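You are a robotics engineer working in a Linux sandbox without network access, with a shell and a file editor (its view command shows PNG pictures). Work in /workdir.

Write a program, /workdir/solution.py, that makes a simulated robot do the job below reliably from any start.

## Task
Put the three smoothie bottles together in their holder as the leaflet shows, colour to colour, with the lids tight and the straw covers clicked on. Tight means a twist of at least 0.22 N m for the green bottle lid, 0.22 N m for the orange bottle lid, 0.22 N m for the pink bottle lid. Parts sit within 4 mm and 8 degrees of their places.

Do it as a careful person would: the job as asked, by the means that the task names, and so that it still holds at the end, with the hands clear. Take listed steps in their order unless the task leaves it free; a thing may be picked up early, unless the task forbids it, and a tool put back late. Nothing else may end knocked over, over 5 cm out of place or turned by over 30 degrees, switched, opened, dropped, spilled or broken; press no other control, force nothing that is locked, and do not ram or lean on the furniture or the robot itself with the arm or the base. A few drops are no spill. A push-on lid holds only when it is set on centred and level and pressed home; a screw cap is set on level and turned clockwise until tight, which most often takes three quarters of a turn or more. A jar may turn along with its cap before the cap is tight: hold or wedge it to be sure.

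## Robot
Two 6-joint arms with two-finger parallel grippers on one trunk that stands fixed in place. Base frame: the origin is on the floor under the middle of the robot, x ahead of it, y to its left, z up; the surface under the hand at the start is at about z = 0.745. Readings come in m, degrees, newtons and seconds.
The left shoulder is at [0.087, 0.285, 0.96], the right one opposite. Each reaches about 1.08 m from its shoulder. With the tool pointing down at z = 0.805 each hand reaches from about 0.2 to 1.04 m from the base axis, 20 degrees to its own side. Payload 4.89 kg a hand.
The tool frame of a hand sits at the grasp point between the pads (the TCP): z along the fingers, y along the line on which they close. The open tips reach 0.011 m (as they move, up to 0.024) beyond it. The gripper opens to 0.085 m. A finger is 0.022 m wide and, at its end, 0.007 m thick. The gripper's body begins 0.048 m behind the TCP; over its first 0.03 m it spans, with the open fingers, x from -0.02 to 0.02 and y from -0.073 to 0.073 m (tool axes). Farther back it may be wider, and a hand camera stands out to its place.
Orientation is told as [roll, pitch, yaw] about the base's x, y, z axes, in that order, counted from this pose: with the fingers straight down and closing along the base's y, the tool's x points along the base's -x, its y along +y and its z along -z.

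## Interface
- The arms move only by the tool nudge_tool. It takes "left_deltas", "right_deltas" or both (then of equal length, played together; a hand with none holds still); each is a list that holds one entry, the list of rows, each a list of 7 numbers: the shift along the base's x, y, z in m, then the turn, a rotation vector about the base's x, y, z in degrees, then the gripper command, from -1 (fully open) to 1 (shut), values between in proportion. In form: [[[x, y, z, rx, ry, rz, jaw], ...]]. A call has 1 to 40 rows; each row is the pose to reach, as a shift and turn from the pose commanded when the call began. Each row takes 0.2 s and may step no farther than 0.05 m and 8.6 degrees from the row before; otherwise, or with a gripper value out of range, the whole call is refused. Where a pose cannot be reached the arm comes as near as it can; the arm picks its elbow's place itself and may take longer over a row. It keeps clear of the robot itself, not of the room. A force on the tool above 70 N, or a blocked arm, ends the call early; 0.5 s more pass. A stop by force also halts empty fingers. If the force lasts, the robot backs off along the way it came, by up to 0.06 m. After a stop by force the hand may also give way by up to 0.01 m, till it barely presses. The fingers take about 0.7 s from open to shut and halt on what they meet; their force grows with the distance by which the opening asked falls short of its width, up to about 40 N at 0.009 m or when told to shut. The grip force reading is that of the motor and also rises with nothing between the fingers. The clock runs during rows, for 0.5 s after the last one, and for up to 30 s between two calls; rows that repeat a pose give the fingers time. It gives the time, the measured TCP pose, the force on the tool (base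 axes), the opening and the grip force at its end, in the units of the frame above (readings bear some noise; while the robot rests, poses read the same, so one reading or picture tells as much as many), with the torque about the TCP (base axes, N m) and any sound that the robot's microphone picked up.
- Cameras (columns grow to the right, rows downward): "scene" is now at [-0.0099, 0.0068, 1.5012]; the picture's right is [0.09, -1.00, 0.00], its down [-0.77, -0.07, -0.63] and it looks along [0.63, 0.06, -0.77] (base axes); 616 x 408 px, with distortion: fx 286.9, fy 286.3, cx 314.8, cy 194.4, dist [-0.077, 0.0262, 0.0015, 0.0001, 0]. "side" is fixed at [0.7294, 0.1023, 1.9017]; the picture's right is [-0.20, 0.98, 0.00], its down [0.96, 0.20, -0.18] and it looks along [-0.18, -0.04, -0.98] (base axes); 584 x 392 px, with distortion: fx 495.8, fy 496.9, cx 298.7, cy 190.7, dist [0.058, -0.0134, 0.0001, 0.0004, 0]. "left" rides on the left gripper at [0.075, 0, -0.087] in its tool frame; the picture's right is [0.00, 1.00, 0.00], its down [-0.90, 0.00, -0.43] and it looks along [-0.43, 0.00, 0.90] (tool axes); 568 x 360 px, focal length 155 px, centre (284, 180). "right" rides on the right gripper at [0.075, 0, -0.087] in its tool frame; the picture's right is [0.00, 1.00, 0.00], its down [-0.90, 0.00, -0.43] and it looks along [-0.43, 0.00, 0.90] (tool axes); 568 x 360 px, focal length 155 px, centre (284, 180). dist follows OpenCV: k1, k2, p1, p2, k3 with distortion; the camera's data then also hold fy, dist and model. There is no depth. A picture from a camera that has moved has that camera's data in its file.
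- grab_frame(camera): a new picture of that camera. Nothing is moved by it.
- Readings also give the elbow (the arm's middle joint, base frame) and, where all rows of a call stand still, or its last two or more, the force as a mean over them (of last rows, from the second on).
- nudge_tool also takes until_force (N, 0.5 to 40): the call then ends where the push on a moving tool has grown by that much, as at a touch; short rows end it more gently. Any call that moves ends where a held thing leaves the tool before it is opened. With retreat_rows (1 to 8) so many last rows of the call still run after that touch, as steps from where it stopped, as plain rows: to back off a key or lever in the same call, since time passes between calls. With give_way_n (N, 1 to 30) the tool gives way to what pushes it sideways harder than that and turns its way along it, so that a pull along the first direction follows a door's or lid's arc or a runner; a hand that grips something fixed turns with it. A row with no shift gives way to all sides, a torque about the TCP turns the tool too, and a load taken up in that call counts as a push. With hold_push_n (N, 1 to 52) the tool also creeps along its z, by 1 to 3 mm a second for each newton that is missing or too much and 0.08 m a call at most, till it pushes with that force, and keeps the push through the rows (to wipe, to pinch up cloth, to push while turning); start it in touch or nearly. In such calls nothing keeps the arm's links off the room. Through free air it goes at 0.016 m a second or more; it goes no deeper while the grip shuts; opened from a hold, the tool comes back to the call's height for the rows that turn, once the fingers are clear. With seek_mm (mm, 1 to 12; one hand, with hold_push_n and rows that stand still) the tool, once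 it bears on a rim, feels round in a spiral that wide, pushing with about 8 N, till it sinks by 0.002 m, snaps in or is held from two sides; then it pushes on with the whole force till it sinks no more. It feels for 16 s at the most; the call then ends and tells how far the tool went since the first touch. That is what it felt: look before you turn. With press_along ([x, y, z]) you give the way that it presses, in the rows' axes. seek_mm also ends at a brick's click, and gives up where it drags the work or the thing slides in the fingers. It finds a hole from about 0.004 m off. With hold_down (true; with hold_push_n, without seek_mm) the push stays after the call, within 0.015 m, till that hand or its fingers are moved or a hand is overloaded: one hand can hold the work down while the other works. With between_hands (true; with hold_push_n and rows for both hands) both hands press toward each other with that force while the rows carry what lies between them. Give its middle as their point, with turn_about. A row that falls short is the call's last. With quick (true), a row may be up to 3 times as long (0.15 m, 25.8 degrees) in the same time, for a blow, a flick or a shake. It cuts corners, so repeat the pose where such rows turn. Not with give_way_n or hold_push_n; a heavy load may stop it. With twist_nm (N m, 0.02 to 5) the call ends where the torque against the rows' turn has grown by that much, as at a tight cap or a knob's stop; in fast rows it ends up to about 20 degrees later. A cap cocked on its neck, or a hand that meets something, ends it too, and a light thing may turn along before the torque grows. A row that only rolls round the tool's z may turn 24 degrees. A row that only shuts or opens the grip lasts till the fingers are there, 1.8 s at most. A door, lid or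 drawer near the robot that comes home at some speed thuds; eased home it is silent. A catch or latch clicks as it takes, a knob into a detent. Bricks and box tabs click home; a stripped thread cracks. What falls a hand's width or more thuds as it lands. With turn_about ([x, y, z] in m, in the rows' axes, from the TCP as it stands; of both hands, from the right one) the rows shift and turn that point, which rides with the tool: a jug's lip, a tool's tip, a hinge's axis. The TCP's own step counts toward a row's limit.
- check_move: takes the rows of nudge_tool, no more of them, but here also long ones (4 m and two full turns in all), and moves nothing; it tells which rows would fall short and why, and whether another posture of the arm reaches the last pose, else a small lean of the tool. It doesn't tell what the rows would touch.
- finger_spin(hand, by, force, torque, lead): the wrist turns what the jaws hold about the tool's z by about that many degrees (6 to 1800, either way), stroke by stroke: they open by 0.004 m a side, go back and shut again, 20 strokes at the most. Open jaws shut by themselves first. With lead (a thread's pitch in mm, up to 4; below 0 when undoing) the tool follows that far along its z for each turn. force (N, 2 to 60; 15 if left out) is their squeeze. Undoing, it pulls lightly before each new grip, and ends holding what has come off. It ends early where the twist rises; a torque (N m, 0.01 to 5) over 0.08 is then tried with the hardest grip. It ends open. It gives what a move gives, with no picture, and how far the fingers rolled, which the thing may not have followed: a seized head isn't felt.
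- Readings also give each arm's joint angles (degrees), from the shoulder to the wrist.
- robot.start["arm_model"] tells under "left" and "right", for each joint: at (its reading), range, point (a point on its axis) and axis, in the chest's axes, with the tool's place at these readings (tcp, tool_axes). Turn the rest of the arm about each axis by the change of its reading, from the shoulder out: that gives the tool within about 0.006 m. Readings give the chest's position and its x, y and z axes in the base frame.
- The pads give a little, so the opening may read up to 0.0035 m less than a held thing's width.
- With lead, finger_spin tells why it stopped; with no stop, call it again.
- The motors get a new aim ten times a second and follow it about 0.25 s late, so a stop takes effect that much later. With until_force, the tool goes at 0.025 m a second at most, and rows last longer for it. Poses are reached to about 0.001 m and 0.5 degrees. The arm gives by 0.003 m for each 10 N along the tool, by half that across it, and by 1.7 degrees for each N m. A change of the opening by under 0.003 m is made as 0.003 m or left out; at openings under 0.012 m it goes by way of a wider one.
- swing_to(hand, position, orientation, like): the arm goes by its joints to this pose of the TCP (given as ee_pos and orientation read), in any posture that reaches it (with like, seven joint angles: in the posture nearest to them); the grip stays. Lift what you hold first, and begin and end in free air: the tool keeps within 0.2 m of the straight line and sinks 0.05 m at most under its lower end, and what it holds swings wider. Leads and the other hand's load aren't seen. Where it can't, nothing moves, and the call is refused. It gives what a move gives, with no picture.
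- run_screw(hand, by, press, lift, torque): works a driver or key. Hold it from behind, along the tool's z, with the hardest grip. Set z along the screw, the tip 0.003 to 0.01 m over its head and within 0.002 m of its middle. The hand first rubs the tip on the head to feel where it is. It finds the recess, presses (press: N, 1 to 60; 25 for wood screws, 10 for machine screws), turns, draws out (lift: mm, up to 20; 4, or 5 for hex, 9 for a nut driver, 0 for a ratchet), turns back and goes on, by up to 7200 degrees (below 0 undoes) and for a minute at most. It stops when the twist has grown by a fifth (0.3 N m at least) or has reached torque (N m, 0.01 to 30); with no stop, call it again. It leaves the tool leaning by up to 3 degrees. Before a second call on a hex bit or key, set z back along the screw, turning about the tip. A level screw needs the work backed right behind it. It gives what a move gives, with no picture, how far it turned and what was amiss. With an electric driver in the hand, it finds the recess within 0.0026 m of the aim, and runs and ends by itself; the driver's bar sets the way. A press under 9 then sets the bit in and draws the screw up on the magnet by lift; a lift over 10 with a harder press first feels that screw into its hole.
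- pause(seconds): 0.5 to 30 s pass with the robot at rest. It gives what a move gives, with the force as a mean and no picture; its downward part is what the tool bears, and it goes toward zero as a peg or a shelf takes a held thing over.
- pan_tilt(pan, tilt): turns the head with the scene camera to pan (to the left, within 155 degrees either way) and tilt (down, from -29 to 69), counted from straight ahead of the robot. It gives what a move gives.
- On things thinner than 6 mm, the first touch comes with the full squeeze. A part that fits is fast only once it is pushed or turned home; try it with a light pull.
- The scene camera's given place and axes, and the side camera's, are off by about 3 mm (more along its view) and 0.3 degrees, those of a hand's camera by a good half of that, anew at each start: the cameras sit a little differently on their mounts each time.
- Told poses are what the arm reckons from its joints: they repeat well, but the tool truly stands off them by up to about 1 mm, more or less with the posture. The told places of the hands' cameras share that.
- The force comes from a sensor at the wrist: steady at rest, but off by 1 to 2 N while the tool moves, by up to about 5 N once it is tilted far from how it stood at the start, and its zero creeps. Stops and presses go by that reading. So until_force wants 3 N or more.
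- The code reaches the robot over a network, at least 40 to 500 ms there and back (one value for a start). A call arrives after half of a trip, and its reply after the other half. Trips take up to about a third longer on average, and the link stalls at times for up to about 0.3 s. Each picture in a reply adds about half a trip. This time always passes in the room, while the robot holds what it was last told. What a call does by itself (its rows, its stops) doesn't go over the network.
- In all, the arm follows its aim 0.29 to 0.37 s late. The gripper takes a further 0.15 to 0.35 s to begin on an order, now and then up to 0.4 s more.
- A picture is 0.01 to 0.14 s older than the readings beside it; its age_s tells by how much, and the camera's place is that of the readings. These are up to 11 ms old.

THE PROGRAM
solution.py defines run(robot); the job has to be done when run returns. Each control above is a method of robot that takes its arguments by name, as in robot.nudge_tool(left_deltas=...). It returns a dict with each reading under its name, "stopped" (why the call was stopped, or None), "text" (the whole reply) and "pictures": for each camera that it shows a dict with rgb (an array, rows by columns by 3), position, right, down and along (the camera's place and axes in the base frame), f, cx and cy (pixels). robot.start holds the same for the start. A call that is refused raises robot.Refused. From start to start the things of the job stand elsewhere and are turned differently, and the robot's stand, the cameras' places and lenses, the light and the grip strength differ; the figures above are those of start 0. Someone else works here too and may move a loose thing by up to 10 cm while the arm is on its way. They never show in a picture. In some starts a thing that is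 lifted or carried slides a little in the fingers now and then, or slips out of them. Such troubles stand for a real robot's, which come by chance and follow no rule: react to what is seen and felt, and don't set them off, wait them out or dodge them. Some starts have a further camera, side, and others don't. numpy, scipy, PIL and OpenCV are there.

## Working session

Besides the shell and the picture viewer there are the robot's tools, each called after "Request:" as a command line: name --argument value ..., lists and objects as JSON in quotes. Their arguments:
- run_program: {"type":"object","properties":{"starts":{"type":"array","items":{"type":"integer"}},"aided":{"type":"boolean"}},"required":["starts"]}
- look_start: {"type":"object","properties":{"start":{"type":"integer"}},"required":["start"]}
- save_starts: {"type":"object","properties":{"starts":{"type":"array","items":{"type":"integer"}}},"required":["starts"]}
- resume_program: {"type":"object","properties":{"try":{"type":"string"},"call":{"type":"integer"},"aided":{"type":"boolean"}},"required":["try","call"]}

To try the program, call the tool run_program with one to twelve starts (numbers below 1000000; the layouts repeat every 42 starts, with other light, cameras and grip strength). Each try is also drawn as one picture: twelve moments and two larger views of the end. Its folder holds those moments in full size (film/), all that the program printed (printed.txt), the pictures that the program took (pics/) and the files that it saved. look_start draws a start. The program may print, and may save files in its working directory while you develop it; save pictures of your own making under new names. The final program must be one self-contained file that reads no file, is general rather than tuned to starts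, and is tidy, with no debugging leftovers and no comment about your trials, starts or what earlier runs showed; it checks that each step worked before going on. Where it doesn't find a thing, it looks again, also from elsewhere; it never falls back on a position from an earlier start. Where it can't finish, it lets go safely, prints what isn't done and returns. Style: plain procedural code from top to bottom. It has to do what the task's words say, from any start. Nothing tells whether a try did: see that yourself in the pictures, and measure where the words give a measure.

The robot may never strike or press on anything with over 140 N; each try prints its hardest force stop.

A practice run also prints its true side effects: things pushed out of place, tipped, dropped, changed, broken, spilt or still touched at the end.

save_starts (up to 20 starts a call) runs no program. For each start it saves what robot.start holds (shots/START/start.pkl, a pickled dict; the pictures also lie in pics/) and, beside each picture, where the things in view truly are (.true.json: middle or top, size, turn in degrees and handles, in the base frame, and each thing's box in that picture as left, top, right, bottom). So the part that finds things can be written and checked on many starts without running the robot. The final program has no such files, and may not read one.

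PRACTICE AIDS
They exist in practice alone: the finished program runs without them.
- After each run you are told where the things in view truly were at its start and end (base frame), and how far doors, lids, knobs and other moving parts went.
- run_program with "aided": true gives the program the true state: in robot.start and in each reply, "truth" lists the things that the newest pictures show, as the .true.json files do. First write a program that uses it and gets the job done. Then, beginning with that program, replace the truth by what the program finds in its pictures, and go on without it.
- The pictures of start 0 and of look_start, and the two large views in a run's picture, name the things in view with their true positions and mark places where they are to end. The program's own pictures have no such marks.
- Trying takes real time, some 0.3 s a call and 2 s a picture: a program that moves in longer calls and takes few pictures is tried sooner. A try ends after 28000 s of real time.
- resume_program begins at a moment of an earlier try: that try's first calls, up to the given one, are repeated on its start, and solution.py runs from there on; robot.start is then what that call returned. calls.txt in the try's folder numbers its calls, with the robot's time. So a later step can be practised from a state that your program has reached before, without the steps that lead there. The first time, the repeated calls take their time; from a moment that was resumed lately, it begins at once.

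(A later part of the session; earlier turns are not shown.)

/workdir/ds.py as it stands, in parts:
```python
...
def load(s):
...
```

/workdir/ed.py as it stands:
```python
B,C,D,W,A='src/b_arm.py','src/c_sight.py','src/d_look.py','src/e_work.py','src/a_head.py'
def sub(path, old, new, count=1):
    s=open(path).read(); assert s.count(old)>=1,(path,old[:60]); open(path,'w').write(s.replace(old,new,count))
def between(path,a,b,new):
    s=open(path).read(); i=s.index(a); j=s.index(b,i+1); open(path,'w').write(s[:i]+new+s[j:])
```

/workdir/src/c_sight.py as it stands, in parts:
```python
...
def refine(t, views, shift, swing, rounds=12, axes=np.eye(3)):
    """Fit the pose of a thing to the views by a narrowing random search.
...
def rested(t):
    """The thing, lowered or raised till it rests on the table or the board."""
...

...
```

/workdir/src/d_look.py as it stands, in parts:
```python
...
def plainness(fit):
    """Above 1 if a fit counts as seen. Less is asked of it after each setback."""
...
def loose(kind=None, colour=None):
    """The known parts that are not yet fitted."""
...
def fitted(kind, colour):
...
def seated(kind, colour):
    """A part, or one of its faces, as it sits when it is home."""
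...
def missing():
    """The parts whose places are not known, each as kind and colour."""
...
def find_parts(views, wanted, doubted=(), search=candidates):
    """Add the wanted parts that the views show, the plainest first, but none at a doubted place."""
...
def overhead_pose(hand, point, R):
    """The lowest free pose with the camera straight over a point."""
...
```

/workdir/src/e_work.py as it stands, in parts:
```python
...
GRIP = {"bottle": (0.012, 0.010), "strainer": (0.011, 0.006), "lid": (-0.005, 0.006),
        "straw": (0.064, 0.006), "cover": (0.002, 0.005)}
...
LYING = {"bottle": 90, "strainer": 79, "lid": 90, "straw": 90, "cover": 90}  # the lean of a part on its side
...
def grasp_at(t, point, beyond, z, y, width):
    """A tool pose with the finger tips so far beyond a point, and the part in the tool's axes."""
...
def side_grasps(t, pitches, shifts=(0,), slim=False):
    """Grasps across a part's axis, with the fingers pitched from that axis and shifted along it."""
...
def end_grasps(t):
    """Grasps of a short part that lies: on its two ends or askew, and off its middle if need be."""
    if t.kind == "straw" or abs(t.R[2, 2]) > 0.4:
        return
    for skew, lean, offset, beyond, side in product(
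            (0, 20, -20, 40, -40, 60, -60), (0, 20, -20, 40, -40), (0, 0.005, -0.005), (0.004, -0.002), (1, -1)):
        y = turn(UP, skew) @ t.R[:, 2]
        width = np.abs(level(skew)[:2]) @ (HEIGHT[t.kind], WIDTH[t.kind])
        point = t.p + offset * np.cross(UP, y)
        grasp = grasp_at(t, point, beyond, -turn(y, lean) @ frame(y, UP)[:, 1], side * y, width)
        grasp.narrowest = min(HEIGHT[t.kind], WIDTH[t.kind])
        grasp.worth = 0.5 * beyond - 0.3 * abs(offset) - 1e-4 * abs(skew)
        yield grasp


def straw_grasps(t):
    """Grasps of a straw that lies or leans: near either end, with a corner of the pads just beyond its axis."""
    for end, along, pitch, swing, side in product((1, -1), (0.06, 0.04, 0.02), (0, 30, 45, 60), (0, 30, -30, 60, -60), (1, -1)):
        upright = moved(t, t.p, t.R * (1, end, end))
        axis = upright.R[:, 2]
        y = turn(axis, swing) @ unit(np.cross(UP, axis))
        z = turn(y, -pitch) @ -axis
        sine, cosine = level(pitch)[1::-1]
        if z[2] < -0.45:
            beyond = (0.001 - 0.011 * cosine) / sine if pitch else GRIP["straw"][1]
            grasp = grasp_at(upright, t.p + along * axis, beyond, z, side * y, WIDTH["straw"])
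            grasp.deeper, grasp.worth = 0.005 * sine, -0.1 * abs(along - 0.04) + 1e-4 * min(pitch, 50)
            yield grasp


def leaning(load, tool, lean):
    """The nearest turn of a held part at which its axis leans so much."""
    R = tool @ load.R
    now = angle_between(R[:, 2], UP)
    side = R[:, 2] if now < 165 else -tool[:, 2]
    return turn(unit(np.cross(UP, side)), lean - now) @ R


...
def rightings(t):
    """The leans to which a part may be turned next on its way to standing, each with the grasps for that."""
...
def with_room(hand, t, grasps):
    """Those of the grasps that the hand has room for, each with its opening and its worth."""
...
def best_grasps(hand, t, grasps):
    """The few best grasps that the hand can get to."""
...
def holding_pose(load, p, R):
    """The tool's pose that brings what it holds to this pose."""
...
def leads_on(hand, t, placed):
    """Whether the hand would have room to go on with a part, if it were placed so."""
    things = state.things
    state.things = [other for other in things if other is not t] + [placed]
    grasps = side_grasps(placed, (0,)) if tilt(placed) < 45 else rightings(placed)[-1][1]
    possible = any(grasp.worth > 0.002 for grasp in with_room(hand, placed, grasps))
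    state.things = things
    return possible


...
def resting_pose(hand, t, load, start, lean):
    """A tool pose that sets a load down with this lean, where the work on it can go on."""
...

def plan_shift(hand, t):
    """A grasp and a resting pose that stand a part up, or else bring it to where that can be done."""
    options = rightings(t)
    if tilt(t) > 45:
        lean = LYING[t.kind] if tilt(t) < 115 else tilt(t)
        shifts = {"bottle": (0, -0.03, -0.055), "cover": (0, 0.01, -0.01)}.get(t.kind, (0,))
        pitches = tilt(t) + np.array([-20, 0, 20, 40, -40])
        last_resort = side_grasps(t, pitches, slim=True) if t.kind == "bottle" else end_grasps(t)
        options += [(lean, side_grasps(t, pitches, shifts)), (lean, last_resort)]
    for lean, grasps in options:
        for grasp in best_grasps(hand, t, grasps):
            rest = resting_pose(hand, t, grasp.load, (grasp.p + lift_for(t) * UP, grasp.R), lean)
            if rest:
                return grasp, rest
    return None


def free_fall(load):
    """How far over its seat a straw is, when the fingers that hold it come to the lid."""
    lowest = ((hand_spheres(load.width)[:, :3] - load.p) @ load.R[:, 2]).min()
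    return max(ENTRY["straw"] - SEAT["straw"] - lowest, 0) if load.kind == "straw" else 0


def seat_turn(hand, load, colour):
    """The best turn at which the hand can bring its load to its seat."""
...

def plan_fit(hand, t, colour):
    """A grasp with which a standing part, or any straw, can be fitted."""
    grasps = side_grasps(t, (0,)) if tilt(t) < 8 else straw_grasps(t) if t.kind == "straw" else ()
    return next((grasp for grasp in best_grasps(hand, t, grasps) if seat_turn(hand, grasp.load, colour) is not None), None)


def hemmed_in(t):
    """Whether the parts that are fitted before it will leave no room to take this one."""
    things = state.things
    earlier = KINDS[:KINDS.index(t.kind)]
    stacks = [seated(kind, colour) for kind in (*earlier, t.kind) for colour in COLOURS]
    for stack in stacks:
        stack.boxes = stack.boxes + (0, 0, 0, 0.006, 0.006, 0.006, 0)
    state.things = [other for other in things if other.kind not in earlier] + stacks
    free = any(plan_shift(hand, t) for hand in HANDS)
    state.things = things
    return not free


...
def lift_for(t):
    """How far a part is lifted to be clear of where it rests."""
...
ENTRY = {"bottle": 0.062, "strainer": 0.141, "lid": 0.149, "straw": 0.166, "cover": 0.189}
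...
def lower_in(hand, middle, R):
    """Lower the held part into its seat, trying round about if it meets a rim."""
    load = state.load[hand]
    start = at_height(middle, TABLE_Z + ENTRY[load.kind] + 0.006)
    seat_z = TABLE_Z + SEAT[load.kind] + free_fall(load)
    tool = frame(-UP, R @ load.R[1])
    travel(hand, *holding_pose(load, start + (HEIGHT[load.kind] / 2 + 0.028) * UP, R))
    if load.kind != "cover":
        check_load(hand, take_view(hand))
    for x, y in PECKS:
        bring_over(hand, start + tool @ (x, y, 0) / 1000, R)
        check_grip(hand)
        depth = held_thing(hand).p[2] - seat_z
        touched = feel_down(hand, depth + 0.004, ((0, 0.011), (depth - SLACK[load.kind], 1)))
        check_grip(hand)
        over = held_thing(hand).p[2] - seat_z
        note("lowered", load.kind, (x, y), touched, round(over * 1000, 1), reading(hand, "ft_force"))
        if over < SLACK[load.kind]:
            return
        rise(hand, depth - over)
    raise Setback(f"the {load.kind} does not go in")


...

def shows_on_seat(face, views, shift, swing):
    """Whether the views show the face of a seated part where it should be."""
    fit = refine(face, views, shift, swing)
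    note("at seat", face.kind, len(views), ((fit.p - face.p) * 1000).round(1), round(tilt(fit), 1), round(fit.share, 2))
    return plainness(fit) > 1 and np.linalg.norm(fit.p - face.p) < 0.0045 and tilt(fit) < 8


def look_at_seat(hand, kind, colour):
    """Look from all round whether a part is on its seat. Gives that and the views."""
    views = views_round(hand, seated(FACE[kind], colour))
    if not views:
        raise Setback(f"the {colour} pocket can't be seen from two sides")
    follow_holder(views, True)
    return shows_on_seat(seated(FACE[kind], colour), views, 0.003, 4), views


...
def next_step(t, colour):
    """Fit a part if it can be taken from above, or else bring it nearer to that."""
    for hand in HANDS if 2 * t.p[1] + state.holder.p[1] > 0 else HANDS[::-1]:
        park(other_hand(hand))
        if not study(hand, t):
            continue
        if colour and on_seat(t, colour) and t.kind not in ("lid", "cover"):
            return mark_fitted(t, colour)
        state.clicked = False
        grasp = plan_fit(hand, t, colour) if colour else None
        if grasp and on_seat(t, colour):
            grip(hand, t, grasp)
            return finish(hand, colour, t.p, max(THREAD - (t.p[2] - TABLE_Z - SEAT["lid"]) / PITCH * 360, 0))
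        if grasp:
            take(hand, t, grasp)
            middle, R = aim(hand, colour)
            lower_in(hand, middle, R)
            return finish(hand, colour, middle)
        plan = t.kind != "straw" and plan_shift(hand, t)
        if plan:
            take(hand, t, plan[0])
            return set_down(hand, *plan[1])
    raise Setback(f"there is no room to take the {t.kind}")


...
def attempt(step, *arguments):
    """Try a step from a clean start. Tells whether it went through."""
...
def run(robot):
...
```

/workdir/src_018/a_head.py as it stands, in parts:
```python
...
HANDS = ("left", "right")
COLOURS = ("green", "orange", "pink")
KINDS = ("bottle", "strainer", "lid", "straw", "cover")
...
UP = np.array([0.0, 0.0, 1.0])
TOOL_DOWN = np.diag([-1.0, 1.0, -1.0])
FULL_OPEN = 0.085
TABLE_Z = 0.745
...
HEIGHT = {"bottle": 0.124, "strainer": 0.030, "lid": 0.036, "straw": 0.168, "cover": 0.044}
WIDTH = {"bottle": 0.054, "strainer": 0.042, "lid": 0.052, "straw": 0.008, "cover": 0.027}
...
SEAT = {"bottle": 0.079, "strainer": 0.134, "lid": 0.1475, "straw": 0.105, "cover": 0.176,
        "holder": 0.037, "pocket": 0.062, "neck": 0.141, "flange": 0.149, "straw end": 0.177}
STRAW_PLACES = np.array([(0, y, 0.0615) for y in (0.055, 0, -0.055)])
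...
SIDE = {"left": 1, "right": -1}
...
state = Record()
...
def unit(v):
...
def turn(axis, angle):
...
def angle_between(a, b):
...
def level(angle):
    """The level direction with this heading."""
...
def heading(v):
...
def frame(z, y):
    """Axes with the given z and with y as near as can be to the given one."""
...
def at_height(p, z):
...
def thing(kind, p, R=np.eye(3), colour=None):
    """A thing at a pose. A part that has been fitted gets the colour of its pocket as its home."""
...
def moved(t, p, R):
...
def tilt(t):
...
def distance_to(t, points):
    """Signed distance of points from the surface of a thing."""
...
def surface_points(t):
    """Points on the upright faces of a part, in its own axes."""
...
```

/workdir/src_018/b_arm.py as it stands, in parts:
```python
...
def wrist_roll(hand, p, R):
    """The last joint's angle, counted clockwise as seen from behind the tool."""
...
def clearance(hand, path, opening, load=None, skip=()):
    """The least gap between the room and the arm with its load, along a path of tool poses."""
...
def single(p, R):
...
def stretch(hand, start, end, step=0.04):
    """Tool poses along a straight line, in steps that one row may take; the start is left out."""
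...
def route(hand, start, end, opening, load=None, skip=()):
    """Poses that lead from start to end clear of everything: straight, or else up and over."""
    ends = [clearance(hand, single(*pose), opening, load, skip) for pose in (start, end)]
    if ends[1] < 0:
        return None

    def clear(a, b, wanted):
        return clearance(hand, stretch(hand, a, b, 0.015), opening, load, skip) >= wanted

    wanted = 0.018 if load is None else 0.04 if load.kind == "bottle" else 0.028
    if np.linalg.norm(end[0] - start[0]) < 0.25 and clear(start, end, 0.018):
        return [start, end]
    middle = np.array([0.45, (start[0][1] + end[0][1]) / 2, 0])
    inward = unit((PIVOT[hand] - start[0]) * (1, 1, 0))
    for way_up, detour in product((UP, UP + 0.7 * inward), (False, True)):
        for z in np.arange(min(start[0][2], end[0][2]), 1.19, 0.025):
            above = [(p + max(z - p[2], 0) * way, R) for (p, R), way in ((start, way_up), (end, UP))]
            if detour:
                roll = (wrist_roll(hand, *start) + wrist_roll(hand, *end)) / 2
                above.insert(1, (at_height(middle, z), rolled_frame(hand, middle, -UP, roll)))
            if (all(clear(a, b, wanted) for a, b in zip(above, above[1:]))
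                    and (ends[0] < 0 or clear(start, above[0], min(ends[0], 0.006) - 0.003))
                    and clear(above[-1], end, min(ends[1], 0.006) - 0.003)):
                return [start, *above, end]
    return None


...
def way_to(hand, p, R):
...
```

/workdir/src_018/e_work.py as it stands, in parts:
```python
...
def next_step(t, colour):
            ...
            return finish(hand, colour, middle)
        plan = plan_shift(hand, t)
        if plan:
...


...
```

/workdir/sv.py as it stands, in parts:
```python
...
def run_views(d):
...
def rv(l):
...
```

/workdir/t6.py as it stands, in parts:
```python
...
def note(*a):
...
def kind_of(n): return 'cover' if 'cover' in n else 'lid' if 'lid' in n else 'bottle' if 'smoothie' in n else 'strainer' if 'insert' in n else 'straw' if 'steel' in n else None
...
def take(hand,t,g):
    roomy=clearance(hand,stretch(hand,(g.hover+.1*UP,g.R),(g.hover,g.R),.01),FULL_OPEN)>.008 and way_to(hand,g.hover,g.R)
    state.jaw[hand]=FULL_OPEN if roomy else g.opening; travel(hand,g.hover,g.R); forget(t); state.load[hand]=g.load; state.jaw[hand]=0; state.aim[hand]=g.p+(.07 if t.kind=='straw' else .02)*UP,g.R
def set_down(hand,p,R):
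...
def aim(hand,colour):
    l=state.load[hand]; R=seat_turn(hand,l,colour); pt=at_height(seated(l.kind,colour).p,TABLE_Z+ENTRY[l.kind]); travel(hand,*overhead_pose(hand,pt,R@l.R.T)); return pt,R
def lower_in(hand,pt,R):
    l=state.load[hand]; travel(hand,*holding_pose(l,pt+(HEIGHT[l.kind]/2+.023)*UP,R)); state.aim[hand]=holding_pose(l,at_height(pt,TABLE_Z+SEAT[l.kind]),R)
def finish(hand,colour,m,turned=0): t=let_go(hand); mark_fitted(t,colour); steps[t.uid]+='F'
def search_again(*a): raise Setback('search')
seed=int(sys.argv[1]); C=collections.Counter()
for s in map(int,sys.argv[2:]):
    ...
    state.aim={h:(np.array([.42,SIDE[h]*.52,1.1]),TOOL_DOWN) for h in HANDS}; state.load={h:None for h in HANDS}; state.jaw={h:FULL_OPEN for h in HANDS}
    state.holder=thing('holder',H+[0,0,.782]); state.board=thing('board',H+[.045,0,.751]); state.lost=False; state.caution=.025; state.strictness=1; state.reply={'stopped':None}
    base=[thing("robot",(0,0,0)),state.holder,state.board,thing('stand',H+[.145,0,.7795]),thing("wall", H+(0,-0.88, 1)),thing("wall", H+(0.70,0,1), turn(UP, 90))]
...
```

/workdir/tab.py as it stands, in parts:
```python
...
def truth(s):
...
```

```bash
cd /workdir && cat > /tmp/e1.py <<'EOF'
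exec(open('/workdir/ed.py').read())
between(W,'def shows_on_seat(','def look_at_seat','''def shows_on_seat(face, views, shift, swing):
    """Whether the views show the face of a seated part where it should be. A straw has play in its lid."""
    straw = face.kind == "straw end"
    fit = refine(face, views, shift * np.array([1, 1, not straw]), 0 if straw else swing)
    note("at seat", face.kind, len(views), ((fit.p - face.p) * 1000).round(1), round(tilt(fit), 1), round(fit.share, 2))
    return plainness(fit) > 1 and np.linalg.norm(fit.p - face.p) < (0.007 if straw else 0.0045) and tilt(fit) < 8


''')
s=open('t6.py').read()
head=s[:s.index("seed=int(sys.argv[1])")]
head=head.replace("state.aim[hand]=g.p+(.07 if t.kind=='straw' else .02)*UP,g.R","state.aim[hand]=g.p+lift_for(t)*UP,g.R; state.taken_from=g.p,g.R; out.append('%d/%.0f'%(angle_between(g.load.R[:,2],-UP),free_fall(g.load)*1000)) if t.kind=='straw' and tilt(t)>8 else 0")
head=head.replace("overhead_pose(hand,pt,R@l.R.T)","overhead_pose(hand,pt,frame(-UP,R@l.R[1]))").replace("at_height(pt,TABLE_Z+SEAT[l.kind]),R)","at_height(pt,TABLE_Z+SEAT[l.kind]+free_fall(l)),R)").replace("HEIGHT[l.kind]/2+.023","HEIGHT[l.kind]/2+.034")
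open('t6.py','w').write(head+s[s.index("seed=int(sys.argv[1])"):].replace("state.board=thing","state.stand=None; state.board=thing"))
open('t39.py','w').write(head+'''
rng=np.random.default_rng(int(sys.argv[1])); mode=sys.argv[3]; ok=0; N=int(sys.argv[2])
for n in range(N):
    T=truth(rng.integers(42)); H=at_height(np.mean([t['centre'] for t in T if 'steel' in t['name']],0)-[.145,0,0],0)
    state.aim={h:(np.array([.42,SIDE[h]*.52,1.1]),TOOL_DOWN) for h in HANDS}; state.load={h:None for h in HANDS}; state.jaw={h:FULL_OPEN for h in HANDS}
    state.holder=thing('holder',H+[0,0,.782]); state.board=thing('board',H+[.045,0,.751]); state.lost=False; state.caution=.025; state.strictness=1; state.reply={'stopped':None}
    state.stand=thing('stand',H+[.145,0,.7795]); k=rng.integers(3); colour=COLOURS[k]
    state.things=[thing("robot",(0,0,0)),state.holder,state.board,state.stand,thing("wall", H+(0,-0.88, 1)),thing("wall", H+(0.70,0,1), turn(UP, 90)),thing('leaflet',H+[.35,0,.8775])]
    for kind in KINDS[:4]:
        for c in COLOURS[:k if kind=='straw' else 3]:
            t=seated(kind,c); t.home=c; state.things.append(t)
    for pl in STRAW_PLACES[k+1:]:
        t=thing('straw',state.stand.p+pl); t.home='x'; state.things.append(t)
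    while True:
        if mode=='far': o=rested(thing(rng.choice(['cover','lid','strainer']),H+(rng.uniform(.25,.6),rng.uniform(-.7,.7),0),turn(UP,rng.uniform(0,360))@turn((0,1,0),90),colour))
        else: o=rested(thing('straw',H+(rng.uniform(-.15,.25),rng.uniform(-.25,.25),0),turn(UP,rng.uniform(0,360))@turn((0,1,0),90 if mode=='flat' else rng.uniform(10,80))))
        if mode=='gap': o=rested(thing('straw',H+(rng.uniform(.04,.125),rng.uniform(-.15,.15),0),turn(UP,rng.uniform(0,360))@turn((0,1,0),90)))
        P=surface_points(o)@o.R.T+o.p; pen=min(distance_to(b,P).min() for b in state.things if b is not state.board)
        if pen>-.001 and (mode!='lean' or pen<.002) and P[:,0].min()>H[0]-.16: break
    o.uid='x'; state.things.append(o); out=[]; steps=collections.defaultdict(str); t0=time.time()
    r=attempt(next_step,o,colour); ok+=r
    print(r,H[:2].round(2),o.kind,(o.p-H).round(3),round(tilt(o)),round(heading(o.R[:,2])),colour,out,'%.0fs'%(time.time()-t0),flush=True)
print(ok,N)
''')
EOF
python /tmp/e1.py && (timeout 500 python t39.py 1 25 flat > /tmp/a.txt & timeout 500 python t39.py 2 25 gap > /tmp/b.txt; wait; cat /tmp/a.txt /tmp/b.txt)
```

```text
False [0.56 0.02] straw [ 0.165 -0.098  0.761] 90 163 orange ['SETBACK next_step orange there is no room to take the straw'] 0s
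False [0.56 0.02] straw [ 0.15  -0.11   0.761] 90 175 green ['SETBACK next_step green there is no room to take the straw'] 0s
True [0.46 0.07] straw [-0.039 -0.17   0.761] 90 -11 pink ['59/28'] 0s
False [0.41 0.02] straw [-0.104  0.062  0.761] 90 -80 orange ['SETBACK next_step orange there is no room to take the straw'] 0s
True [0.51 0.02] straw [ 0.217 -0.23   0.761] 90 -170 orange ['59/28'] 0s
True [0.56 0.07] straw [ 0.087 -0.12   0.761] 90 -58 orange ['59/36'] 0s
True [ 0.51 -0.08] straw [0.178 0.092 0.761] 90 -77 orange ['60/28'] 0s
True [0.56 0.07] straw [ 0.171 -0.154  0.761] 90 29 green ['60/36'] 0s
True [0.46 0.02] straw [-0.04  -0.246  0.761] 90 -128 pink ['59/56'] 0s
False [0.41 0.02] straw [ 0.184 -0.109  0.761] 90 77 pink ['59/36', 'SETBACK next_step pink the right arm has no free way'] 0s
True [0.41 0.02] straw [0.172 0.232 0.761] 90 54 orange ['59/28'] 0s
True [0.56 0.12] straw [0.181 0.193 0.761] 90 -122 orange ['59/36'] 0s
True [ 0.46 -0.03] straw [ 0.103 -0.06   0.761] 90 -99 green ['59/36'] 0s
True [ 0.51 -0.03] straw [-0.071  0.248  0.761] 90 88 orange ['60/28'] 0s
True [ 0.56 -0.03] straw [-0.121 -0.121  0.761] 90 -85 green ['59/28'] 0s
True [0.56 0.02] straw [0.186 0.113 0.761] 90 131 pink ['59/36'] 0s
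True [ 0.46 -0.03] straw [0.081 0.236 0.761] 90 -81 orange ['60/28'] 0s
True [ 0.56 -0.03] straw [ 0.045 -0.144  0.761] 90 48 pink ['59/28'] 0s
True [0.46 0.07] straw [ 0.06  -0.175  0.761] 90 -13 orange ['59/36'] 0s
True [0.46 0.02] straw [-0.032  0.173  0.761] 90 45 orange ['60/28'] 0s
True [0.56 0.07] straw [-0.075 -0.054  0.761] 90 83 pink ['45/22'] 0s
True [0.41 0.07] straw [0.006 0.237 0.761] 90 -135 pink ['60/36'] 0s
True [ 0.56 -0.03] straw [-0.066  0.203  0.761] 90 6 pink ['60/8'] 0s
True [ 0.56 -0.03] straw [ 0.078 -0.171  0.761] 90 -17 green ['59/36'] 0s
True [0.46 0.07] straw [ 0.054 -0.178  0.761] 90 -102 green ['60/36'] 0s
21 25
True [0.46 0.07] straw [0.083 0.139 0.761] 90 82 green ['59/36'] 0s
True [0.46 0.07] straw [ 0.107 -0.146  0.761] 90 107 pink ['59/36'] 0s
True [0.46 0.02] straw [ 0.092 -0.124  0.761] 90 92 green ['59/36'] 0s
True [ 0.56 -0.08] straw [0.05  0.14  0.761] 90 -20 orange ['59/36'] 0s
True [ 0.51 -0.03] straw [0.063 0.064 0.761] 90 85 green ['45/2'] 0s
True [0.56 0.07] straw [0.081 0.117 0.761] 90 88 green ['59/36'] 0s
True [0.56 0.02] straw [0.091 0.147 0.761] 90 -13 orange ['59/36'] 0s
True [0.46 0.07] straw [ 0.102 -0.132  0.761] 90 104 pink ['59/36'] 0s
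False [0.46 0.02] straw [ 0.049 -0.011  0.761] 90 85 green ['SETBACK next_step green there is no room to take the straw'] 0s
True [0.41 0.07] straw [0.121 0.083 0.761] 90 47 green ['59/36'] 0s
True [0.51 0.02] straw [ 0.096 -0.083  0.761] 90 -71 pink ['59/36'] 0s
False [0.51 0.02] straw [ 0.044 -0.051  0.761] 90 -92 orange ['SETBACK next_step orange there is no room to take the straw'] 0s
True [0.56 0.07] straw [ 0.093 -0.073  0.761] 90 98 green ['60/28'] 0s
True [0.51 0.02] straw [0.076 0.062 0.761] 90 -97 orange ['59/36'] 0s
True [0.41 0.07] straw [0.092 0.101 0.761] 90 -121 green ['59/36'] 0s
False [ 0.51 -0.03] straw [0.077 0.052 0.761] 90 100 green ['SETBACK next_step green there is no room to take the straw'] 0s
True [0.46 0.07] straw [ 0.12  -0.098  0.761] 90 -60 pink ['60/28'] 0s
True [0.41 0.02] straw [ 0.077 -0.106  0.761] 90 -110 orange ['29/12'] 0s
True [0.56 0.07] straw [0.049 0.125 0.761] 90 -39 green ['59/48'] 0s
True [0.56 0.02] straw [0.096 0.078 0.761] 90 102 green ['59/36'] 0s
True [ 0.56 -0.03] straw [0.074 0.122 0.761] 90 111 pink ['45/22'] 0s
False [0.56 0.02] straw [ 0.084 -0.003  0.761] 90 -116 orange ['SETBACK next_step orange there is no room to take the straw'] 0s
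False [0.56 0.12] straw [ 0.066 -0.037  0.761] 90 93 orange ['30/0', 'SETBACK next_step orange the left arm has no free way'] 0s
True [ 0.56 -0.03] straw [ 0.113 -0.125  0.761] 90 90 orange ['60/36'] 0s
False [0.41 0.02] straw [ 0.065 -0.146  0.761] 90 34 orange ['SETBACK next_step orange there is no room to take the straw'] 0s
19 25
```

```bash
cd /workdir && python - <<'EOF'
s=open('t39.py').read()
s=s.replace("""    r=attempt(next_step,o,colour); ok+=r
    print(""","""    info=[]
    if o.kind=='straw':
      for h in HANDS:
        G=sorted(with_room(h,o,straw_grasps(o)),key=lambda g:-g.worth)
        info.append((len(G),''.join('r' if not route(h,state.aim[h],(g.hover,g.R),g.opening) else 's' if seat_turn(h,g.load,colour) is None else '+' for g in G[:14])))
    r=attempt(next_step,o,colour); ok+=r
    if not r: print(info,""")
open('t39.py','w').write(s)
EOF
(timeout 500 python t39.py 1 60 flat > /tmp/a.txt & timeout 500 python t39.py 2 60 gap > /tmp/b.txt; wait; cat /tmp/a.txt /tmp/b.txt | sed 's/SETBACK next_step//')
```

```text
[(0, ''), (0, '')] False [0.56 0.02] straw [ 0.165 -0.098  0.761] 90 163 orange [' orange there is no room to take the straw'] 0s
[(0, ''), (0, '')] False [0.56 0.02] straw [ 0.15  -0.11   0.761] 90 175 green [' green there is no room to take the straw'] 0s
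[(0, ''), (0, '')] False [0.41 0.02] straw [-0.104  0.062  0.761] 90 -80 orange [' orange there is no room to take the straw'] 0s
[(10, '++++++++++'), (15, '++++++++++++++')] False [0.41 0.02] straw [ 0.184 -0.109  0.761] 90 77 pink ['59/36', ' pink the right arm has no free way'] 2s
[(0, ''), (0, '')] False [0.46 0.07] straw [0.215 0.008 0.761] 90 109 green [' green there is no room to take the straw'] 0s
[(8, '++++++++'), (14, '++++++++++++++')] False [0.46 0.02] straw [ 0.021 -0.189  0.761] 90 -12 orange ['60/36', ' orange the right arm has no free way'] 2s
[(15, '++++++++++++++'), (0, '')] False [0.46 0.07] straw [-0.01   0.237  0.761] 90 61 orange ['59/36', ' orange the left arm has no free way'] 1s
[(0, ''), (0, '')] False [ 0.61 -0.08] straw [ 0.207 -0.04   0.761] 90 95 orange [' orange there is no room to take the straw'] 0s
52 60
[(0, ''), (0, '')] False [0.46 0.02] straw [ 0.049 -0.011  0.761] 90 85 green [' green there is no room to take the straw'] 0s
[(0, ''), (0, '')] False [0.51 0.02] straw [ 0.044 -0.051  0.761] 90 -92 orange [' orange there is no room to take the straw'] 0s
[(0, ''), (0, '')] False [ 0.51 -0.03] straw [0.077 0.052 0.761] 90 100 green [' green there is no room to take the straw'] 0s
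[(0, ''), (0, '')] False [0.56 0.02] straw [ 0.084 -0.003  0.761] 90 -116 orange [' orange there is no room to take the straw'] 0s
[(1, 'r'), (1, '+')] False [0.56 0.12] straw [ 0.066 -0.037  0.761] 90 93 orange ['30/0', ' orange the left arm has no free way'] 1s
[(0, ''), (0, '')] False [0.41 0.02] straw [ 0.065 -0.146  0.761] 90 34 orange [' orange there is no room to take the straw'] 0s
[(0, ''), (0, '')] False [0.56 0.02] straw [ 0.108 -0.115  0.761] 90 -163 orange [' orange there is no room to take the straw'] 0s
[(0, ''), (0, '')] False [0.56 0.12] straw [0.088 0.015 0.761] 90 -72 orange [' orange there is no room to take the straw'] 0s
[(5, '++r++'), (7, '+++++++')] False [0.46 0.07] straw [ 0.109 -0.09   0.761] 90 -44 green ['59/28', ' green the left arm has no free way'] 1s
[(0, ''), (0, '')] False [0.56 0.02] straw [ 0.114 -0.148  0.761] 90 24 orange [' orange there is no room to take the straw'] 0s
[(0, ''), (0, '')] False [0.56 0.02] straw [ 0.097 -0.047  0.761] 90 77 orange [' orange there is no room to take the straw'] 0s
[(12, '++++++++++++'), (15, '++++++++++++++')] False [0.41 0.02] straw [ 0.106 -0.099  0.761] 90 -89 pink ['60/36', ' pink the right arm has no free way'] 2s
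48 60
```

```bash
cd /workdir && cat > /tmp/dbg.py <<'EOF'
s=open('/workdir/t39.py').read()
s=s.replace("rng=np.random.default_rng(int(sys.argv[1]))","""
_tr=travel
def travel(hand,p,R):
    if not way_to(hand,p,R):
        import traceback
        l=state.load[hand]; a=state.aim[hand]
        print('   ',traceback.extract_stack()[-2].name,hand,a[0].round(2),a[1][:,2].round(2),round(wrist_roll(hand,*a)),'->',p.round(2),R[:,2].round(2),round(wrist_roll(hand,p,R)),[round(clearance(hand,single(*q),.008,l),3) for q in (a,(p,R))],
          [(round(clearance(hand,single(at_height(a[0],z),a[1]),.008,l),3),round(clearance(hand,stretch(hand,(at_height(a[0],z),a[1]),(at_height(p,max(z,p[2])),R)),.008,l),3)) for z in (.9,1.0,1.05,1.1,1.15)])
    _tr(hand,p,R)
rng=np.random.default_rng(int(sys.argv[1]))""").replace("    if o.kind=='straw':\n      for h","    if 0:\n      for h")
exec(s)
EOF
(timeout 500 python /tmp/dbg.py 1 60 flat > /tmp/a.txt & timeout 500 python /tmp/dbg.py 2 60 gap > /tmp/b.txt; wait; cat /tmp/a.txt /tmp/b.txt | sed 's/SETBACK next_step//; s/np.float64//g' | grep -v "no room")
```

```text
    lower_in right [ 0.48 -0.05  1.03] [ 0.  0. -1.] 13 -> [ 0.39 -0.07  1.08] [ 0.84  0.22 -0.5 ] 14 [(0.036), (0.027)] [((-0.026), (-0.023)), ((0.006), (0.005)), ((0.05), (0.021)), (0.05, (0.027)), (0.05, (0.027))]
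[] False [0.41 0.02] straw [ 0.184 -0.109  0.761] 90 77 pink ['59/36', ' pink the right arm has no free way'] 0s
    lower_in right [0.53 0.04 1.03] [ 0.  0. -1.] 17 -> [0.44 0.01 1.08] [ 0.84  0.22 -0.5 ] 17 [(0.036), (0.023)] [((-0.026), (-0.023)), ((0.006), (0.005)), ((0.05), (0.022)), (0.05, (0.023)), (0.05, (0.023))]
[] False [0.46 0.02] straw [ 0.021 -0.189  0.761] 90 -12 orange ['60/36', ' orange the right arm has no free way'] 1s
    lower_in left [0.54 0.07 1.03] [ 0.  0. -1.] -23 -> [0.44 0.07 1.08] [ 0.87  0.   -0.5 ] -26 [(0.036), (0.026)] [((-0.026), (-0.023)), ((0.006), (0.005)), ((0.05), (0.022)), (0.05, (0.026)), (0.05, (0.026))]
[] False [0.46 0.07] straw [-0.01   0.237  0.761] 90 61 orange ['59/36', ' orange the left arm has no free way'] 0s
52 60
    aim left [ 0.63 -0.01  0.85] [-0.05  0.86 -0.5 ] 29 -> [0.61 0.07 1.11] [-0. -0. -1.] 24 [(0.029), (0.036)] [((0.034), (0.009)), (-1.0, -1.0), (-1.0, -1.0), (-1.0, -1.0), (-1.0, -1.0)]
[] False [0.56 0.12] straw [ 0.066 -0.037  0.761] 90 93 orange ['30/0', ' orange the left arm has no free way'] 1s
    aim left [ 0.61 -0.06  0.86] [-0.36  0.35 -0.87] -170 -> [0.46 0.23 0.95] [-0. -0. -1.] -98 [(0.022), (0.042)] [((0.025), (-0.005)), (-1.0, (0.04)), (-1.0, 0.05), (-1.0, -1.0), (-1.0, -1.0)]
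[] False [0.46 0.07] straw [ 0.109 -0.09   0.761] 90 -44 green ['59/28', ' green the left arm has no free way'] 1s
    lower_in right [ 0.48 -0.05  1.03] [ 0.  0. -1.] 13 -> [ 0.39 -0.07  1.08] [ 0.84  0.22 -0.5 ] 14 [(0.036), (0.027)] [((-0.026), (-0.023)), ((0.006), (0.005)), ((0.05), (0.021)), (0.05, (0.027)), (0.05, (0.027))]
[] False [0.41 0.02] straw [ 0.106 -0.099  0.761] 90 -89 pink ['60/36', ' pink the right arm has no free way'] 1s
48 60
```

```bash
cd /workdir && cat > /tmp/e1.py <<'EOF'
exec(open('/workdir/ed.py').read())
sub(B,'''    wanted = 0.018 if load is None else 0.04 if load.kind == "bottle" else 0.028
''','''    ample = 0.018 if load is None else 0.04 if load.kind == "bottle" else 0.028
''')
sub(B,'''    for way_up, detour in product((UP, UP + 0.7 * inward), (False, True)):''','''    for wanted, way_up, detour in product((ample, 0.65 * ample), (UP, UP + 0.7 * inward), (False, True)):''')
between(W,'def straw_grasps(','def leaning(load','''def straw_grasps(t, places=(0.07, 0.055, 0.04, 0.02), pitches=(0, 30, 45, 60)):
    """Grasps of a straw that lies or leans, toward either end, with a corner of the pads just beyond its axis."""
    for end, along, pitch, swing, side in product((1, -1), places, pitches, (0, 30, -30, 60, -60), (1, -1)):
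        turned = moved(t, t.p, t.R * (1, end, end))
        axis = turned.R[:, 2]
        y = turn(axis, swing) @ unit(np.cross(UP, axis))
        z = turn(y, -pitch) @ -axis
        cosine, sine, _ = level(pitch)
        if z[2] < -0.45:
            beyond = (0.001 - 0.011 * cosine) / sine if pitch else GRIP["straw"][1]
            grasp = grasp_at(turned, t.p + along * axis, beyond, z, side * y, WIDTH["straw"])
            grasp.deeper, grasp.worth = 0.005 * sine, 1e-4 * min(pitch, 50) - 0.1 * abs(along - 0.045)
            yield grasp


''')
sub(W,'''    grasps = side_grasps(placed, (0,)) if tilt(placed) < 45 else rightings(placed)[-1][1]
''','''    grasps = fitting_grasps(placed) if tilt(placed) < 8 or t.kind == "straw" else rightings(placed)[-1][1]
''')
sub(W,'''def leaning(load''','''def fitting_grasps(t):
    """The grasps with which a part can go straight to its seat."""
    return side_grasps(t, (0,)) if tilt(t) < 8 else straw_grasps(t) if t.kind == "straw" else ()


def leaning(load''')
between(W,'def plan_shift(','def free_fall','''def shifting_grasps(t):
    """Ways to stand a part up, or else to lay it where there is more room: each a lean and its grasps."""
    if t.kind == "straw":
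        return [(LYING[t.kind], straw_grasps(t, (0.07, 0.045, 0.02, -0.02, -0.045, -0.07), (45, 60, 75, 90)))]
    options = rightings(t)
    if tilt(t) > 45:
        lean = LYING[t.kind] if tilt(t) < 115 else tilt(t)
        shifts = {"bottle": (0, -0.03, -0.055), "cover": (0, 0.01, -0.01)}.get(t.kind, (0,))
        pitches = tilt(t) + np.array([-20, 0, 20, 40, -40])
        last_resort = side_grasps(t, pitches, slim=True) if t.kind == "bottle" else end_grasps(t)
        options += [(lean, side_grasps(t, pitches, shifts)), (lean, last_resort)]
    return options


def plan_shift(hand, t):
    """A grasp and a resting pose that bring a part nearer to being fitted."""
    for lean, grasps in shifting_grasps(t):
        for grasp in best_grasps(hand, t, grasps):
            rest = resting_pose(hand, t, grasp.load, (grasp.p + lift_for(t) * UP, grasp.R), lean)
            if rest:
                return grasp, rest
    return None


''')
between(W,'def plan_fit(','def hemmed_in','''def over_seat(load, middle, R):
    """The tool's pose that holds a part well over the rim of its seat."""
    return holding_pose(load, at_height(middle, TABLE_Z + ENTRY[load.kind] + HEIGHT[load.kind] / 2 + 0.034), R)


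def plan_fit(hand, t, colour):
    """A grasp with which a part can be fitted as it is."""
    for grasp in best_grasps(hand, t, fitting_grasps(t)):
        load, lifted = grasp.load, (grasp.p + lift_for(t) * UP, grasp.R)
        R = seat_turn(hand, load, colour)
        if R is not None and route(hand, lifted, over_seat(load, seated(t.kind, colour).p, R), load.width, load, [t]):
            return grasp
    return None


''')
sub(W,'''    travel(hand, *holding_pose(load, start + (HEIGHT[load.kind] / 2 + 0.028) * UP, R))''','''    travel(hand, *over_seat(load, middle, R))''')
sub(W,'''        plan = t.kind != "straw" and plan_shift(hand, t)''','''        plan = plan_shift(hand, t)''')
sub(W,'''    if t.kind == "straw" or abs(t.R[2, 2]) > 0.4:''','''    if abs(t.R[2, 2]) > 0.4:''')
s=open('t39.py').read()
s=s.replace("    r=attempt(next_step,o,colour); ok+=r\n","""    for i in range(4):
        r=attempt(next_step,[t for t in state.things if getattr(t,'uid',0)][0],colour)
        if not r or 'F' in steps['x']: break
    ok+=r
""").replace("    if o.kind=='straw':\n      for h","    if 0:\n      for h").replace("if not r: print(info,","if not r or len(steps['x'])>1: print(steps['x'],")
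open('t39.py','w').write(s)
EOF
python /tmp/e1.py; (timeout 550 python t39.py 1 60 flat > /tmp/a.txt & timeout 550 python t39.py 2 60 gap > /tmp/b.txt; wait; cat /tmp/a.txt /tmp/b.txt | sed 's/SETBACK next_step//')
```

```text
RF True [0.56 0.02] straw [ 0.165 -0.098  0.761] 90 163 orange ['90/100', '60/36'] 1s
RF True [0.56 0.02] straw [ 0.15  -0.11   0.761] 90 175 green ['90/100', '60/28'] 1s
RF True [0.41 0.02] straw [-0.104  0.062  0.761] 90 -80 orange ['75/68', '60/36'] 1s
RF True [ 0.61 -0.08] straw [ 0.207 -0.04   0.761] 90 95 orange ['90/100', '59/36'] 1s
60 60
 False [0.46 0.02] straw [ 0.049 -0.011  0.761] 90 85 green [' green there is no room to take the straw'] 1s
 False [0.51 0.02] straw [ 0.044 -0.051  0.761] 90 -92 orange [' orange there is no room to take the straw'] 1s
 False [ 0.51 -0.03] straw [0.077 0.052 0.761] 90 100 green [' green there is no room to take the straw'] 1s
 False [0.56 0.02] straw [ 0.084 -0.003  0.761] 90 -116 orange [' orange there is no room to take the straw'] 1s
RF True [0.56 0.02] straw [ 0.108 -0.115  0.761] 90 -163 orange ['90/84', '59/36'] 1s
 False [0.56 0.12] straw [0.088 0.015 0.761] 90 -72 orange [' orange there is no room to take the straw'] 1s
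RF True [0.56 0.02] straw [ 0.114 -0.148  0.761] 90 24 orange ['90/59', '59/28'] 1s
55 60
```

```bash
cd /workdir && (timeout 550 python t39.py 3 40 lean > /tmp/a.txt & timeout 550 python t39.py 4 40 far > /tmp/b.txt; wait; cat /tmp/a.txt /tmp/b.txt | sed 's/SETBACK next_step//')
```

```text
 False [0.46 0.07] straw [0.229 0.1   0.764] 79 -77 green [' green there is no room to take the straw'] 1s
39 40
 False [0.56 0.07] strainer [ 0.592 -0.587  0.766] 90 -141 pink [' pink there is no room to take the strainer'] 0s
RSF True [ 0.51 -0.03] lid [ 0.531 -0.456  0.771] 90 -46 green [] 1s
ESF True [0.46 0.02] strainer [ 0.594 -0.182  0.766] 90 -11 orange [] 1s
RSF True [ 0.51 -0.08] lid [0.463 0.287 0.771] 90 -21 pink [] 1s
 False [0.56 0.02] strainer [ 0.586 -0.21   0.766] 90 81 green [' green there is no room to take the strainer'] 0s
SF True [ 0.51 -0.03] lid [0.474 0.615 0.771] 90 -150 green [] 0s
ESF True [0.41 0.07] strainer [0.422 0.246 0.766] 90 171 green [] 1s
ESF True [0.61 0.12] cover [0.492 0.379 0.758] 90 69 orange [] 1s
SF True [ 0.46 -0.08] lid [ 0.31  -0.39   0.771] 90 -13 orange [] 0s
RSF True [0.51 0.02] strainer [0.384 0.335 0.766] 90 15 green [] 1s
ESF True [0.51 0.02] cover [ 0.537 -0.314  0.758] 90 135 pink [] 1s
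 False [0.41 0.07] lid [ 0.59  -0.099  0.771] 90 180 green [' green there is no room to take the lid'] 1s
SF True [0.46 0.07] strainer [ 0.388 -0.27   0.766] 90 -69 pink [] 0s
RSF True [ 0.56 -0.03] cover [0.387 0.527 0.758] 90 -30 pink [] 1s
 False [0.51 0.02] strainer [0.526 0.17  0.766] 90 86 green [' green there is no room to take the strainer'] 1s
SF True [0.41 0.07] lid [0.275 0.28  0.771] 90 -170 orange [] 0s
 False [0.56 0.07] lid [ 0.476 -0.182  0.771] 90 180 pink [' pink there is no room to take the lid'] 0s
 False [0.41 0.07] lid [0.472 0.096 0.771] 90 -138 pink [' pink there is no room to take the lid'] 1s
ESF True [0.56 0.12] cover [0.289 0.235 0.758] 90 175 green [] 1s
ESF True [0.41 0.07] lid [0.577 0.124 0.771] 90 34 orange [] 2s
ESF True [0.56 0.07] cover [ 0.493 -0.248  0.758] 90 -88 orange [] 1s
RSF True [0.56 0.02] lid [ 0.509 -0.444  0.771] 90 103 orange [] 1s
SF True [0.51 0.02] cover [0.395 0.57  0.758] 90 -67 orange [] 0s
SF True [0.41 0.02] strainer [ 0.253 -0.299  0.766] 90 -179 pink [] 0s
 False [ 0.51 -0.03] cover [0.512 0.133 0.758] 90 -171 green [' green there is no room to take the cover'] 0s
RSF True [ 0.51 -0.03] lid [ 0.42  -0.542  0.771] 90 -37 orange [] 1s
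SF True [ 0.51 -0.03] strainer [0.272 0.405 0.766] 90 31 pink [] 0s
SF True [0.41 0.02] strainer [ 0.587 -0.375  0.766] 90 -167 pink [] 0s
RSF True [0.41 0.02] strainer [0.596 0.288 0.766] 90 -59 pink [] 1s
RSF True [ 0.61 -0.08] cover [0.385 0.602 0.758] 90 -82 orange [] 1s
 False [ 0.61 -0.08] lid [ 0.524 -0.607  0.771] 90 -27 green [' green there is no room to take the lid'] 0s
SF True [0.56 0.02] strainer [0.476 0.398 0.766] 90 -134 pink [] 0s
ESF True [ 0.61 -0.03] strainer [ 0.395 -0.252  0.766] 90 134 pink [] 1s
SF True [0.51 0.07] lid [0.515 0.524 0.771] 90 -132 green [] 0s
ESF True [0.46 0.02] strainer [0.59  0.224 0.766] 90 30 green [] 2s
SF True [ 0.56 -0.03] strainer [0.487 0.698 0.766] 90 176 orange [] 0s
SF True [0.56 0.02] strainer [0.257 0.651 0.766] 90 61 pink [] 0s
RSF True [ 0.51 -0.03] lid [ 0.388 -0.514  0.771] 90 13 pink [] 1s
SF True [0.51 0.02] strainer [ 0.511 -0.527  0.766] 90 -136 green [] 0s
 False [0.51 0.02] strainer [0.438 0.239 0.766] 90 -68 green [' green there is no room to take the strainer'] 0s
31 40
```

```bash
cd /workdir && cat > t14.py <<'EOF'
# survey benchmark: t14.py run... ; runs find_parts on the run's survey views and compares with the truth
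exec(open('/workdir/sv.py').read())
exec(compile(open('/workdir/src/d_look.py').read(),'d_look','exec'))
import sys
def note(*a): F.append(a)
for d in sys.argv[1:]:
    L,things=run_views(d); S=pickle.load(open(f'runs/{d}/states.pkl','rb')); S=pickle.loads(S[sorted(S)[1]])
    state.things=[t for t in S['things'] if t.kind not in HEIGHT or t.kind=='straw']; state.holder=S['holder']; state.board=S['board']; state.stand=[t for t in state.things if t.kind=='stand'][0]
    state.table=state.holder.p[:2]+(-.17,-.78),state.holder.p[:2]+(.62,.78); state.strictness=1; state.load={}
    LL=[l for l in L if 'overview' in l['tag'] and 'survey' in l['tag']]; V=[rv(l) for l in LL]; F=[]
    T={x['name']:x for l in LL for x in l['truth']}.values(); t0=time.time()
    find_parts(V,missing()); out=[]
    for t in loose():
        if t.kind=='straw': continue
        x=min([x for x in T if kind_of(x['name'])==t.kind and (t.colour or '') in x['name']],key=lambda x:np.linalg.norm(t.p-x['centre'])); e=np.linalg.norm(t.p-x['centre'])*1000
        if e>6 or abs(tilt(t)-x['tilt'])>20: out.append((t.kind,t.colour,round(e),round(tilt(t)),x['tilt']))
    print(d,'missing',missing(),'off',out,'least %.2f'%min(plainness(t) for t in loose() if t.kind!='straw'),'%.0fs'%(time.time()-t0),flush=True)
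EOF
(timeout 570 python t14.py $(ls runs | grep -E "^01[78]") > /tmp/a.txt 2>&1 & timeout 570 python t6.py 7 $(seq 0 41) > /tmp/b.txt 2>&1; wait; cat /tmp/a.txt /tmp/b.txt | sed 's/SETBACK next_step//')
```

```text
017_start47 missing [] off [('strainer', None, 169, 0, 0), ('strainer', None, 205, 162, 0)] least 1.20 32s
017_start51 missing [] off [('cover', 'pink', 7, 89, 90), ('strainer', None, 371, 24, 79), ('strainer', None, 153, 0, 79), ('bottle', 'green', 7, 0, 0), ('strainer', None, 18, 161, 79), ('lid', 'pink', 4, 158, 19)] least 1.08 30s
017_start53 missing [] off [('strainer', None, 197, 0, 0), ('strainer', None, 135, 0, 0), ('strainer', None, 6, 0, 0)] least 1.10 30s
017_start56 missing [] off [('strainer', None, 169, 0, 0), ('strainer', None, 248, 0, 0)] least 1.17 29s
017_start58 missing [] off [('strainer', None, 179, 0, 0), ('strainer', None, 142, 0, 0)] least 1.29 32s
017_start59 missing [] off [('strainer', None, 290, 10, 28), ('strainer', None, 188, 0, 28)] least 1.33 31s
017_start63 missing [] off [('strainer', None, 193, 0, 79), ('strainer', None, 187, 0, 79)] least 1.16 33s
017_start64 missing [] off [('strainer', None, 87, 0, 0), ('strainer', None, 120, 96, 0)] least 1.33 33s
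017_start65 missing [] off [('bottle', 'pink', 6, 87, 90), ('strainer', None, 124, 0, 0), ('strainer', None, 89, 0, 0)] least 1.43 32s
017_start66 missing [] off [('strainer', None, 123, 0, 0), ('strainer', None, 244, 23, 0), ('lid', 'orange', 8, 18, 24)] least 0.99 32s
017_start67 missing [] off [('strainer', None, 177, 0, 0), ('strainer', None, 185, 0, 0)] least 1.49 32s
017_start68 missing [] off [('strainer', None, 237, 0, 0), ('strainer', None, 154, 84, 0), ('lid', 'green', 14, 156, 25)] least 1.03 32s
018_start53 missing [] off [('strainer', None, 197, 0, 0), ('strainer', None, 135, 0, 0)] least 1.06 31s
018_start69 missing [] off [('strainer', None, 157, 0, 0), ('strainer', None, 154, 160, 0)] least 1.23 37s
018_start70 missing [('lid', 'orange')] off [('strainer', None, 98, 0, 0), ('strainer', None, 187, 0, 0)] least 1.17 37s
018_start71 missing [] off [('strainer', None, 189, 0, 0), ('bottle', 'orange', 9, 91, 90), ('strainer', None, 186, 0, 0)] least 1.43 36s
018_start72 missing [] off [('strainer', None, 210, 0, 0), ('strainer', None, 263, 0, 0)] least 1.26 35s
[('bottle F', 92), ('bottle RSF', 6), ('bottle SF', 28), ('cover ESF', 10), ('cover RSF', 40), ('cover SF', 76), ('lid F', 81), ('lid SF', 45), ('strainer F', 100), ('strainer RSF', 2), ('strainer SF', 24), ('straw F', 126)]
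```

```bash
cd /workdir && sed -i "s/T={x\['name'\]:x for/T={(x['name'],*x['centre']):x for/" t14.py && grep -n "found\|> " runs/018_start70/log.txt | head -24; (timeout 570 python t14.py $(ls runs | grep -E "^017") > /tmp/a.txt 2>&1 & timeout 570 python t14.py $(ls runs | grep -E "^018") > /tmp/b.txt 2>&1; wait; cat /tmp/a.txt /tmp/b.txt)
```

```text
1:   0    0.0 > survey
2:  20   28.6 found cover green [ 0.692 -0.345  0.772] 94 0.71
3:  20   28.6 found bottle orange [0.576 0.263 0.819] 0 0.39
4:  20   28.6 found strainer None [0.708 0.377 0.772] 0 0.55
5:  20   28.6 found strainer None [0.607 0.392 0.772] 0 0.54
6:  20   28.6 found cover pink [ 0.731 -0.162  0.772] 85 0.65
7:  20   28.6 found strainer None [0.521 0.422 0.76 ] 0 0.52
8:  20   28.6 found bottle pink [0.742 0.282 0.819] 0 0.34
9:  20   28.6 found bottle green [0.657 0.144 0.819] 0 0.34
10:  20   28.6 found cover orange [ 0.712 -0.092  0.771] 88 0.54
11:  20   28.6 found lid green [ 0.597 -0.358  0.775] 0 0.65
12:  20   28.6 found lid pink [ 0.451 -0.042  0.775] 0 0.58
13:  20   28.6 > calibrate right
17:  25   69.0 > calibrate left
21:  31   85.8 > advance bottle green
31:  56  128.3 > advance bottle orange
43:  90  183.4 > advance bottle pink
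53: 115  227.2 > advance strainer green
63: 140  268.1 > advance strainer orange
73: 165  308.6 > advance strainer pink
83: 190  349.3 > advance lid green
104: 240  452.3 > advance lid orange
106: 258  481.2 found lid orange [ 0.428 -0.145  0.77 ] 13 0.63
107: 258  481.2 > advance lid orange
017_start47 missing [] off [('strainer', None, 11, 162, 79)] least 1.20 35s
017_start51 missing [] off [('cover', 'pink', 7, 89, 90), ('strainer', None, 7, 0, 0), ('bottle', 'green', 7, 0, 0), ('strainer', None, 18, 161, 79), ('lid', 'pink', 4, 158, 19)] least 1.08 33s
017_start53 missing [] off [('strainer', None, 6, 0, 0)] least 1.10 32s
017_start56 missing [] off [] least 1.17 30s
017_start58 missing [] off [] least 1.29 34s
017_start59 missing [] off [] least 1.33 33s
017_start63 missing [] off [] least 1.16 32s
017_start64 missing [] off [] least 1.33 34s
017_start65 missing [] off [('bottle', 'pink', 6, 87, 90)] least 1.43 33s
017_start66 missing [] off [('lid', 'orange', 8, 18, 24)] least 0.99 33s
017_start67 missing [] off [] least 1.49 33s
017_start68 missing [] off [('lid', 'green', 14, 156, 25)] least 1.03 34s
018_start53 missing [] off [] least 1.06 32s
018_start69 missing [] off [('strainer', None, 13, 160, 79)] least 1.22 34s
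018_start70 missing [('lid', 'orange')] off [] least 1.16 33s
018_start71 missing [] off [('bottle', 'orange', 9, 91, 90)] least 1.43 33s
018_start72 missing [] off [] least 1.26 36s
018_start74 missing [] off [] least 1.24 30s
018_start75 missing [] off [('bottle', 'pink', 9, 86, 90), ('strainer', None, 6, 10, 0), ('strainer', None, 4, 158, 79)] least 1.01 31s
018_start77 missing [] off [] least 1.23 33s
018_start78 missing [] off [] least 1.41 37s
018_start79 missing [] off [] least 1.21 34s
018_start80 missing [] off [] least 1.12 34s
018_start81 missing [] off [('bottle', 'orange', 6, 0, 0), ('strainer', None, 12, 159, 79)] least 1.28 37s
```

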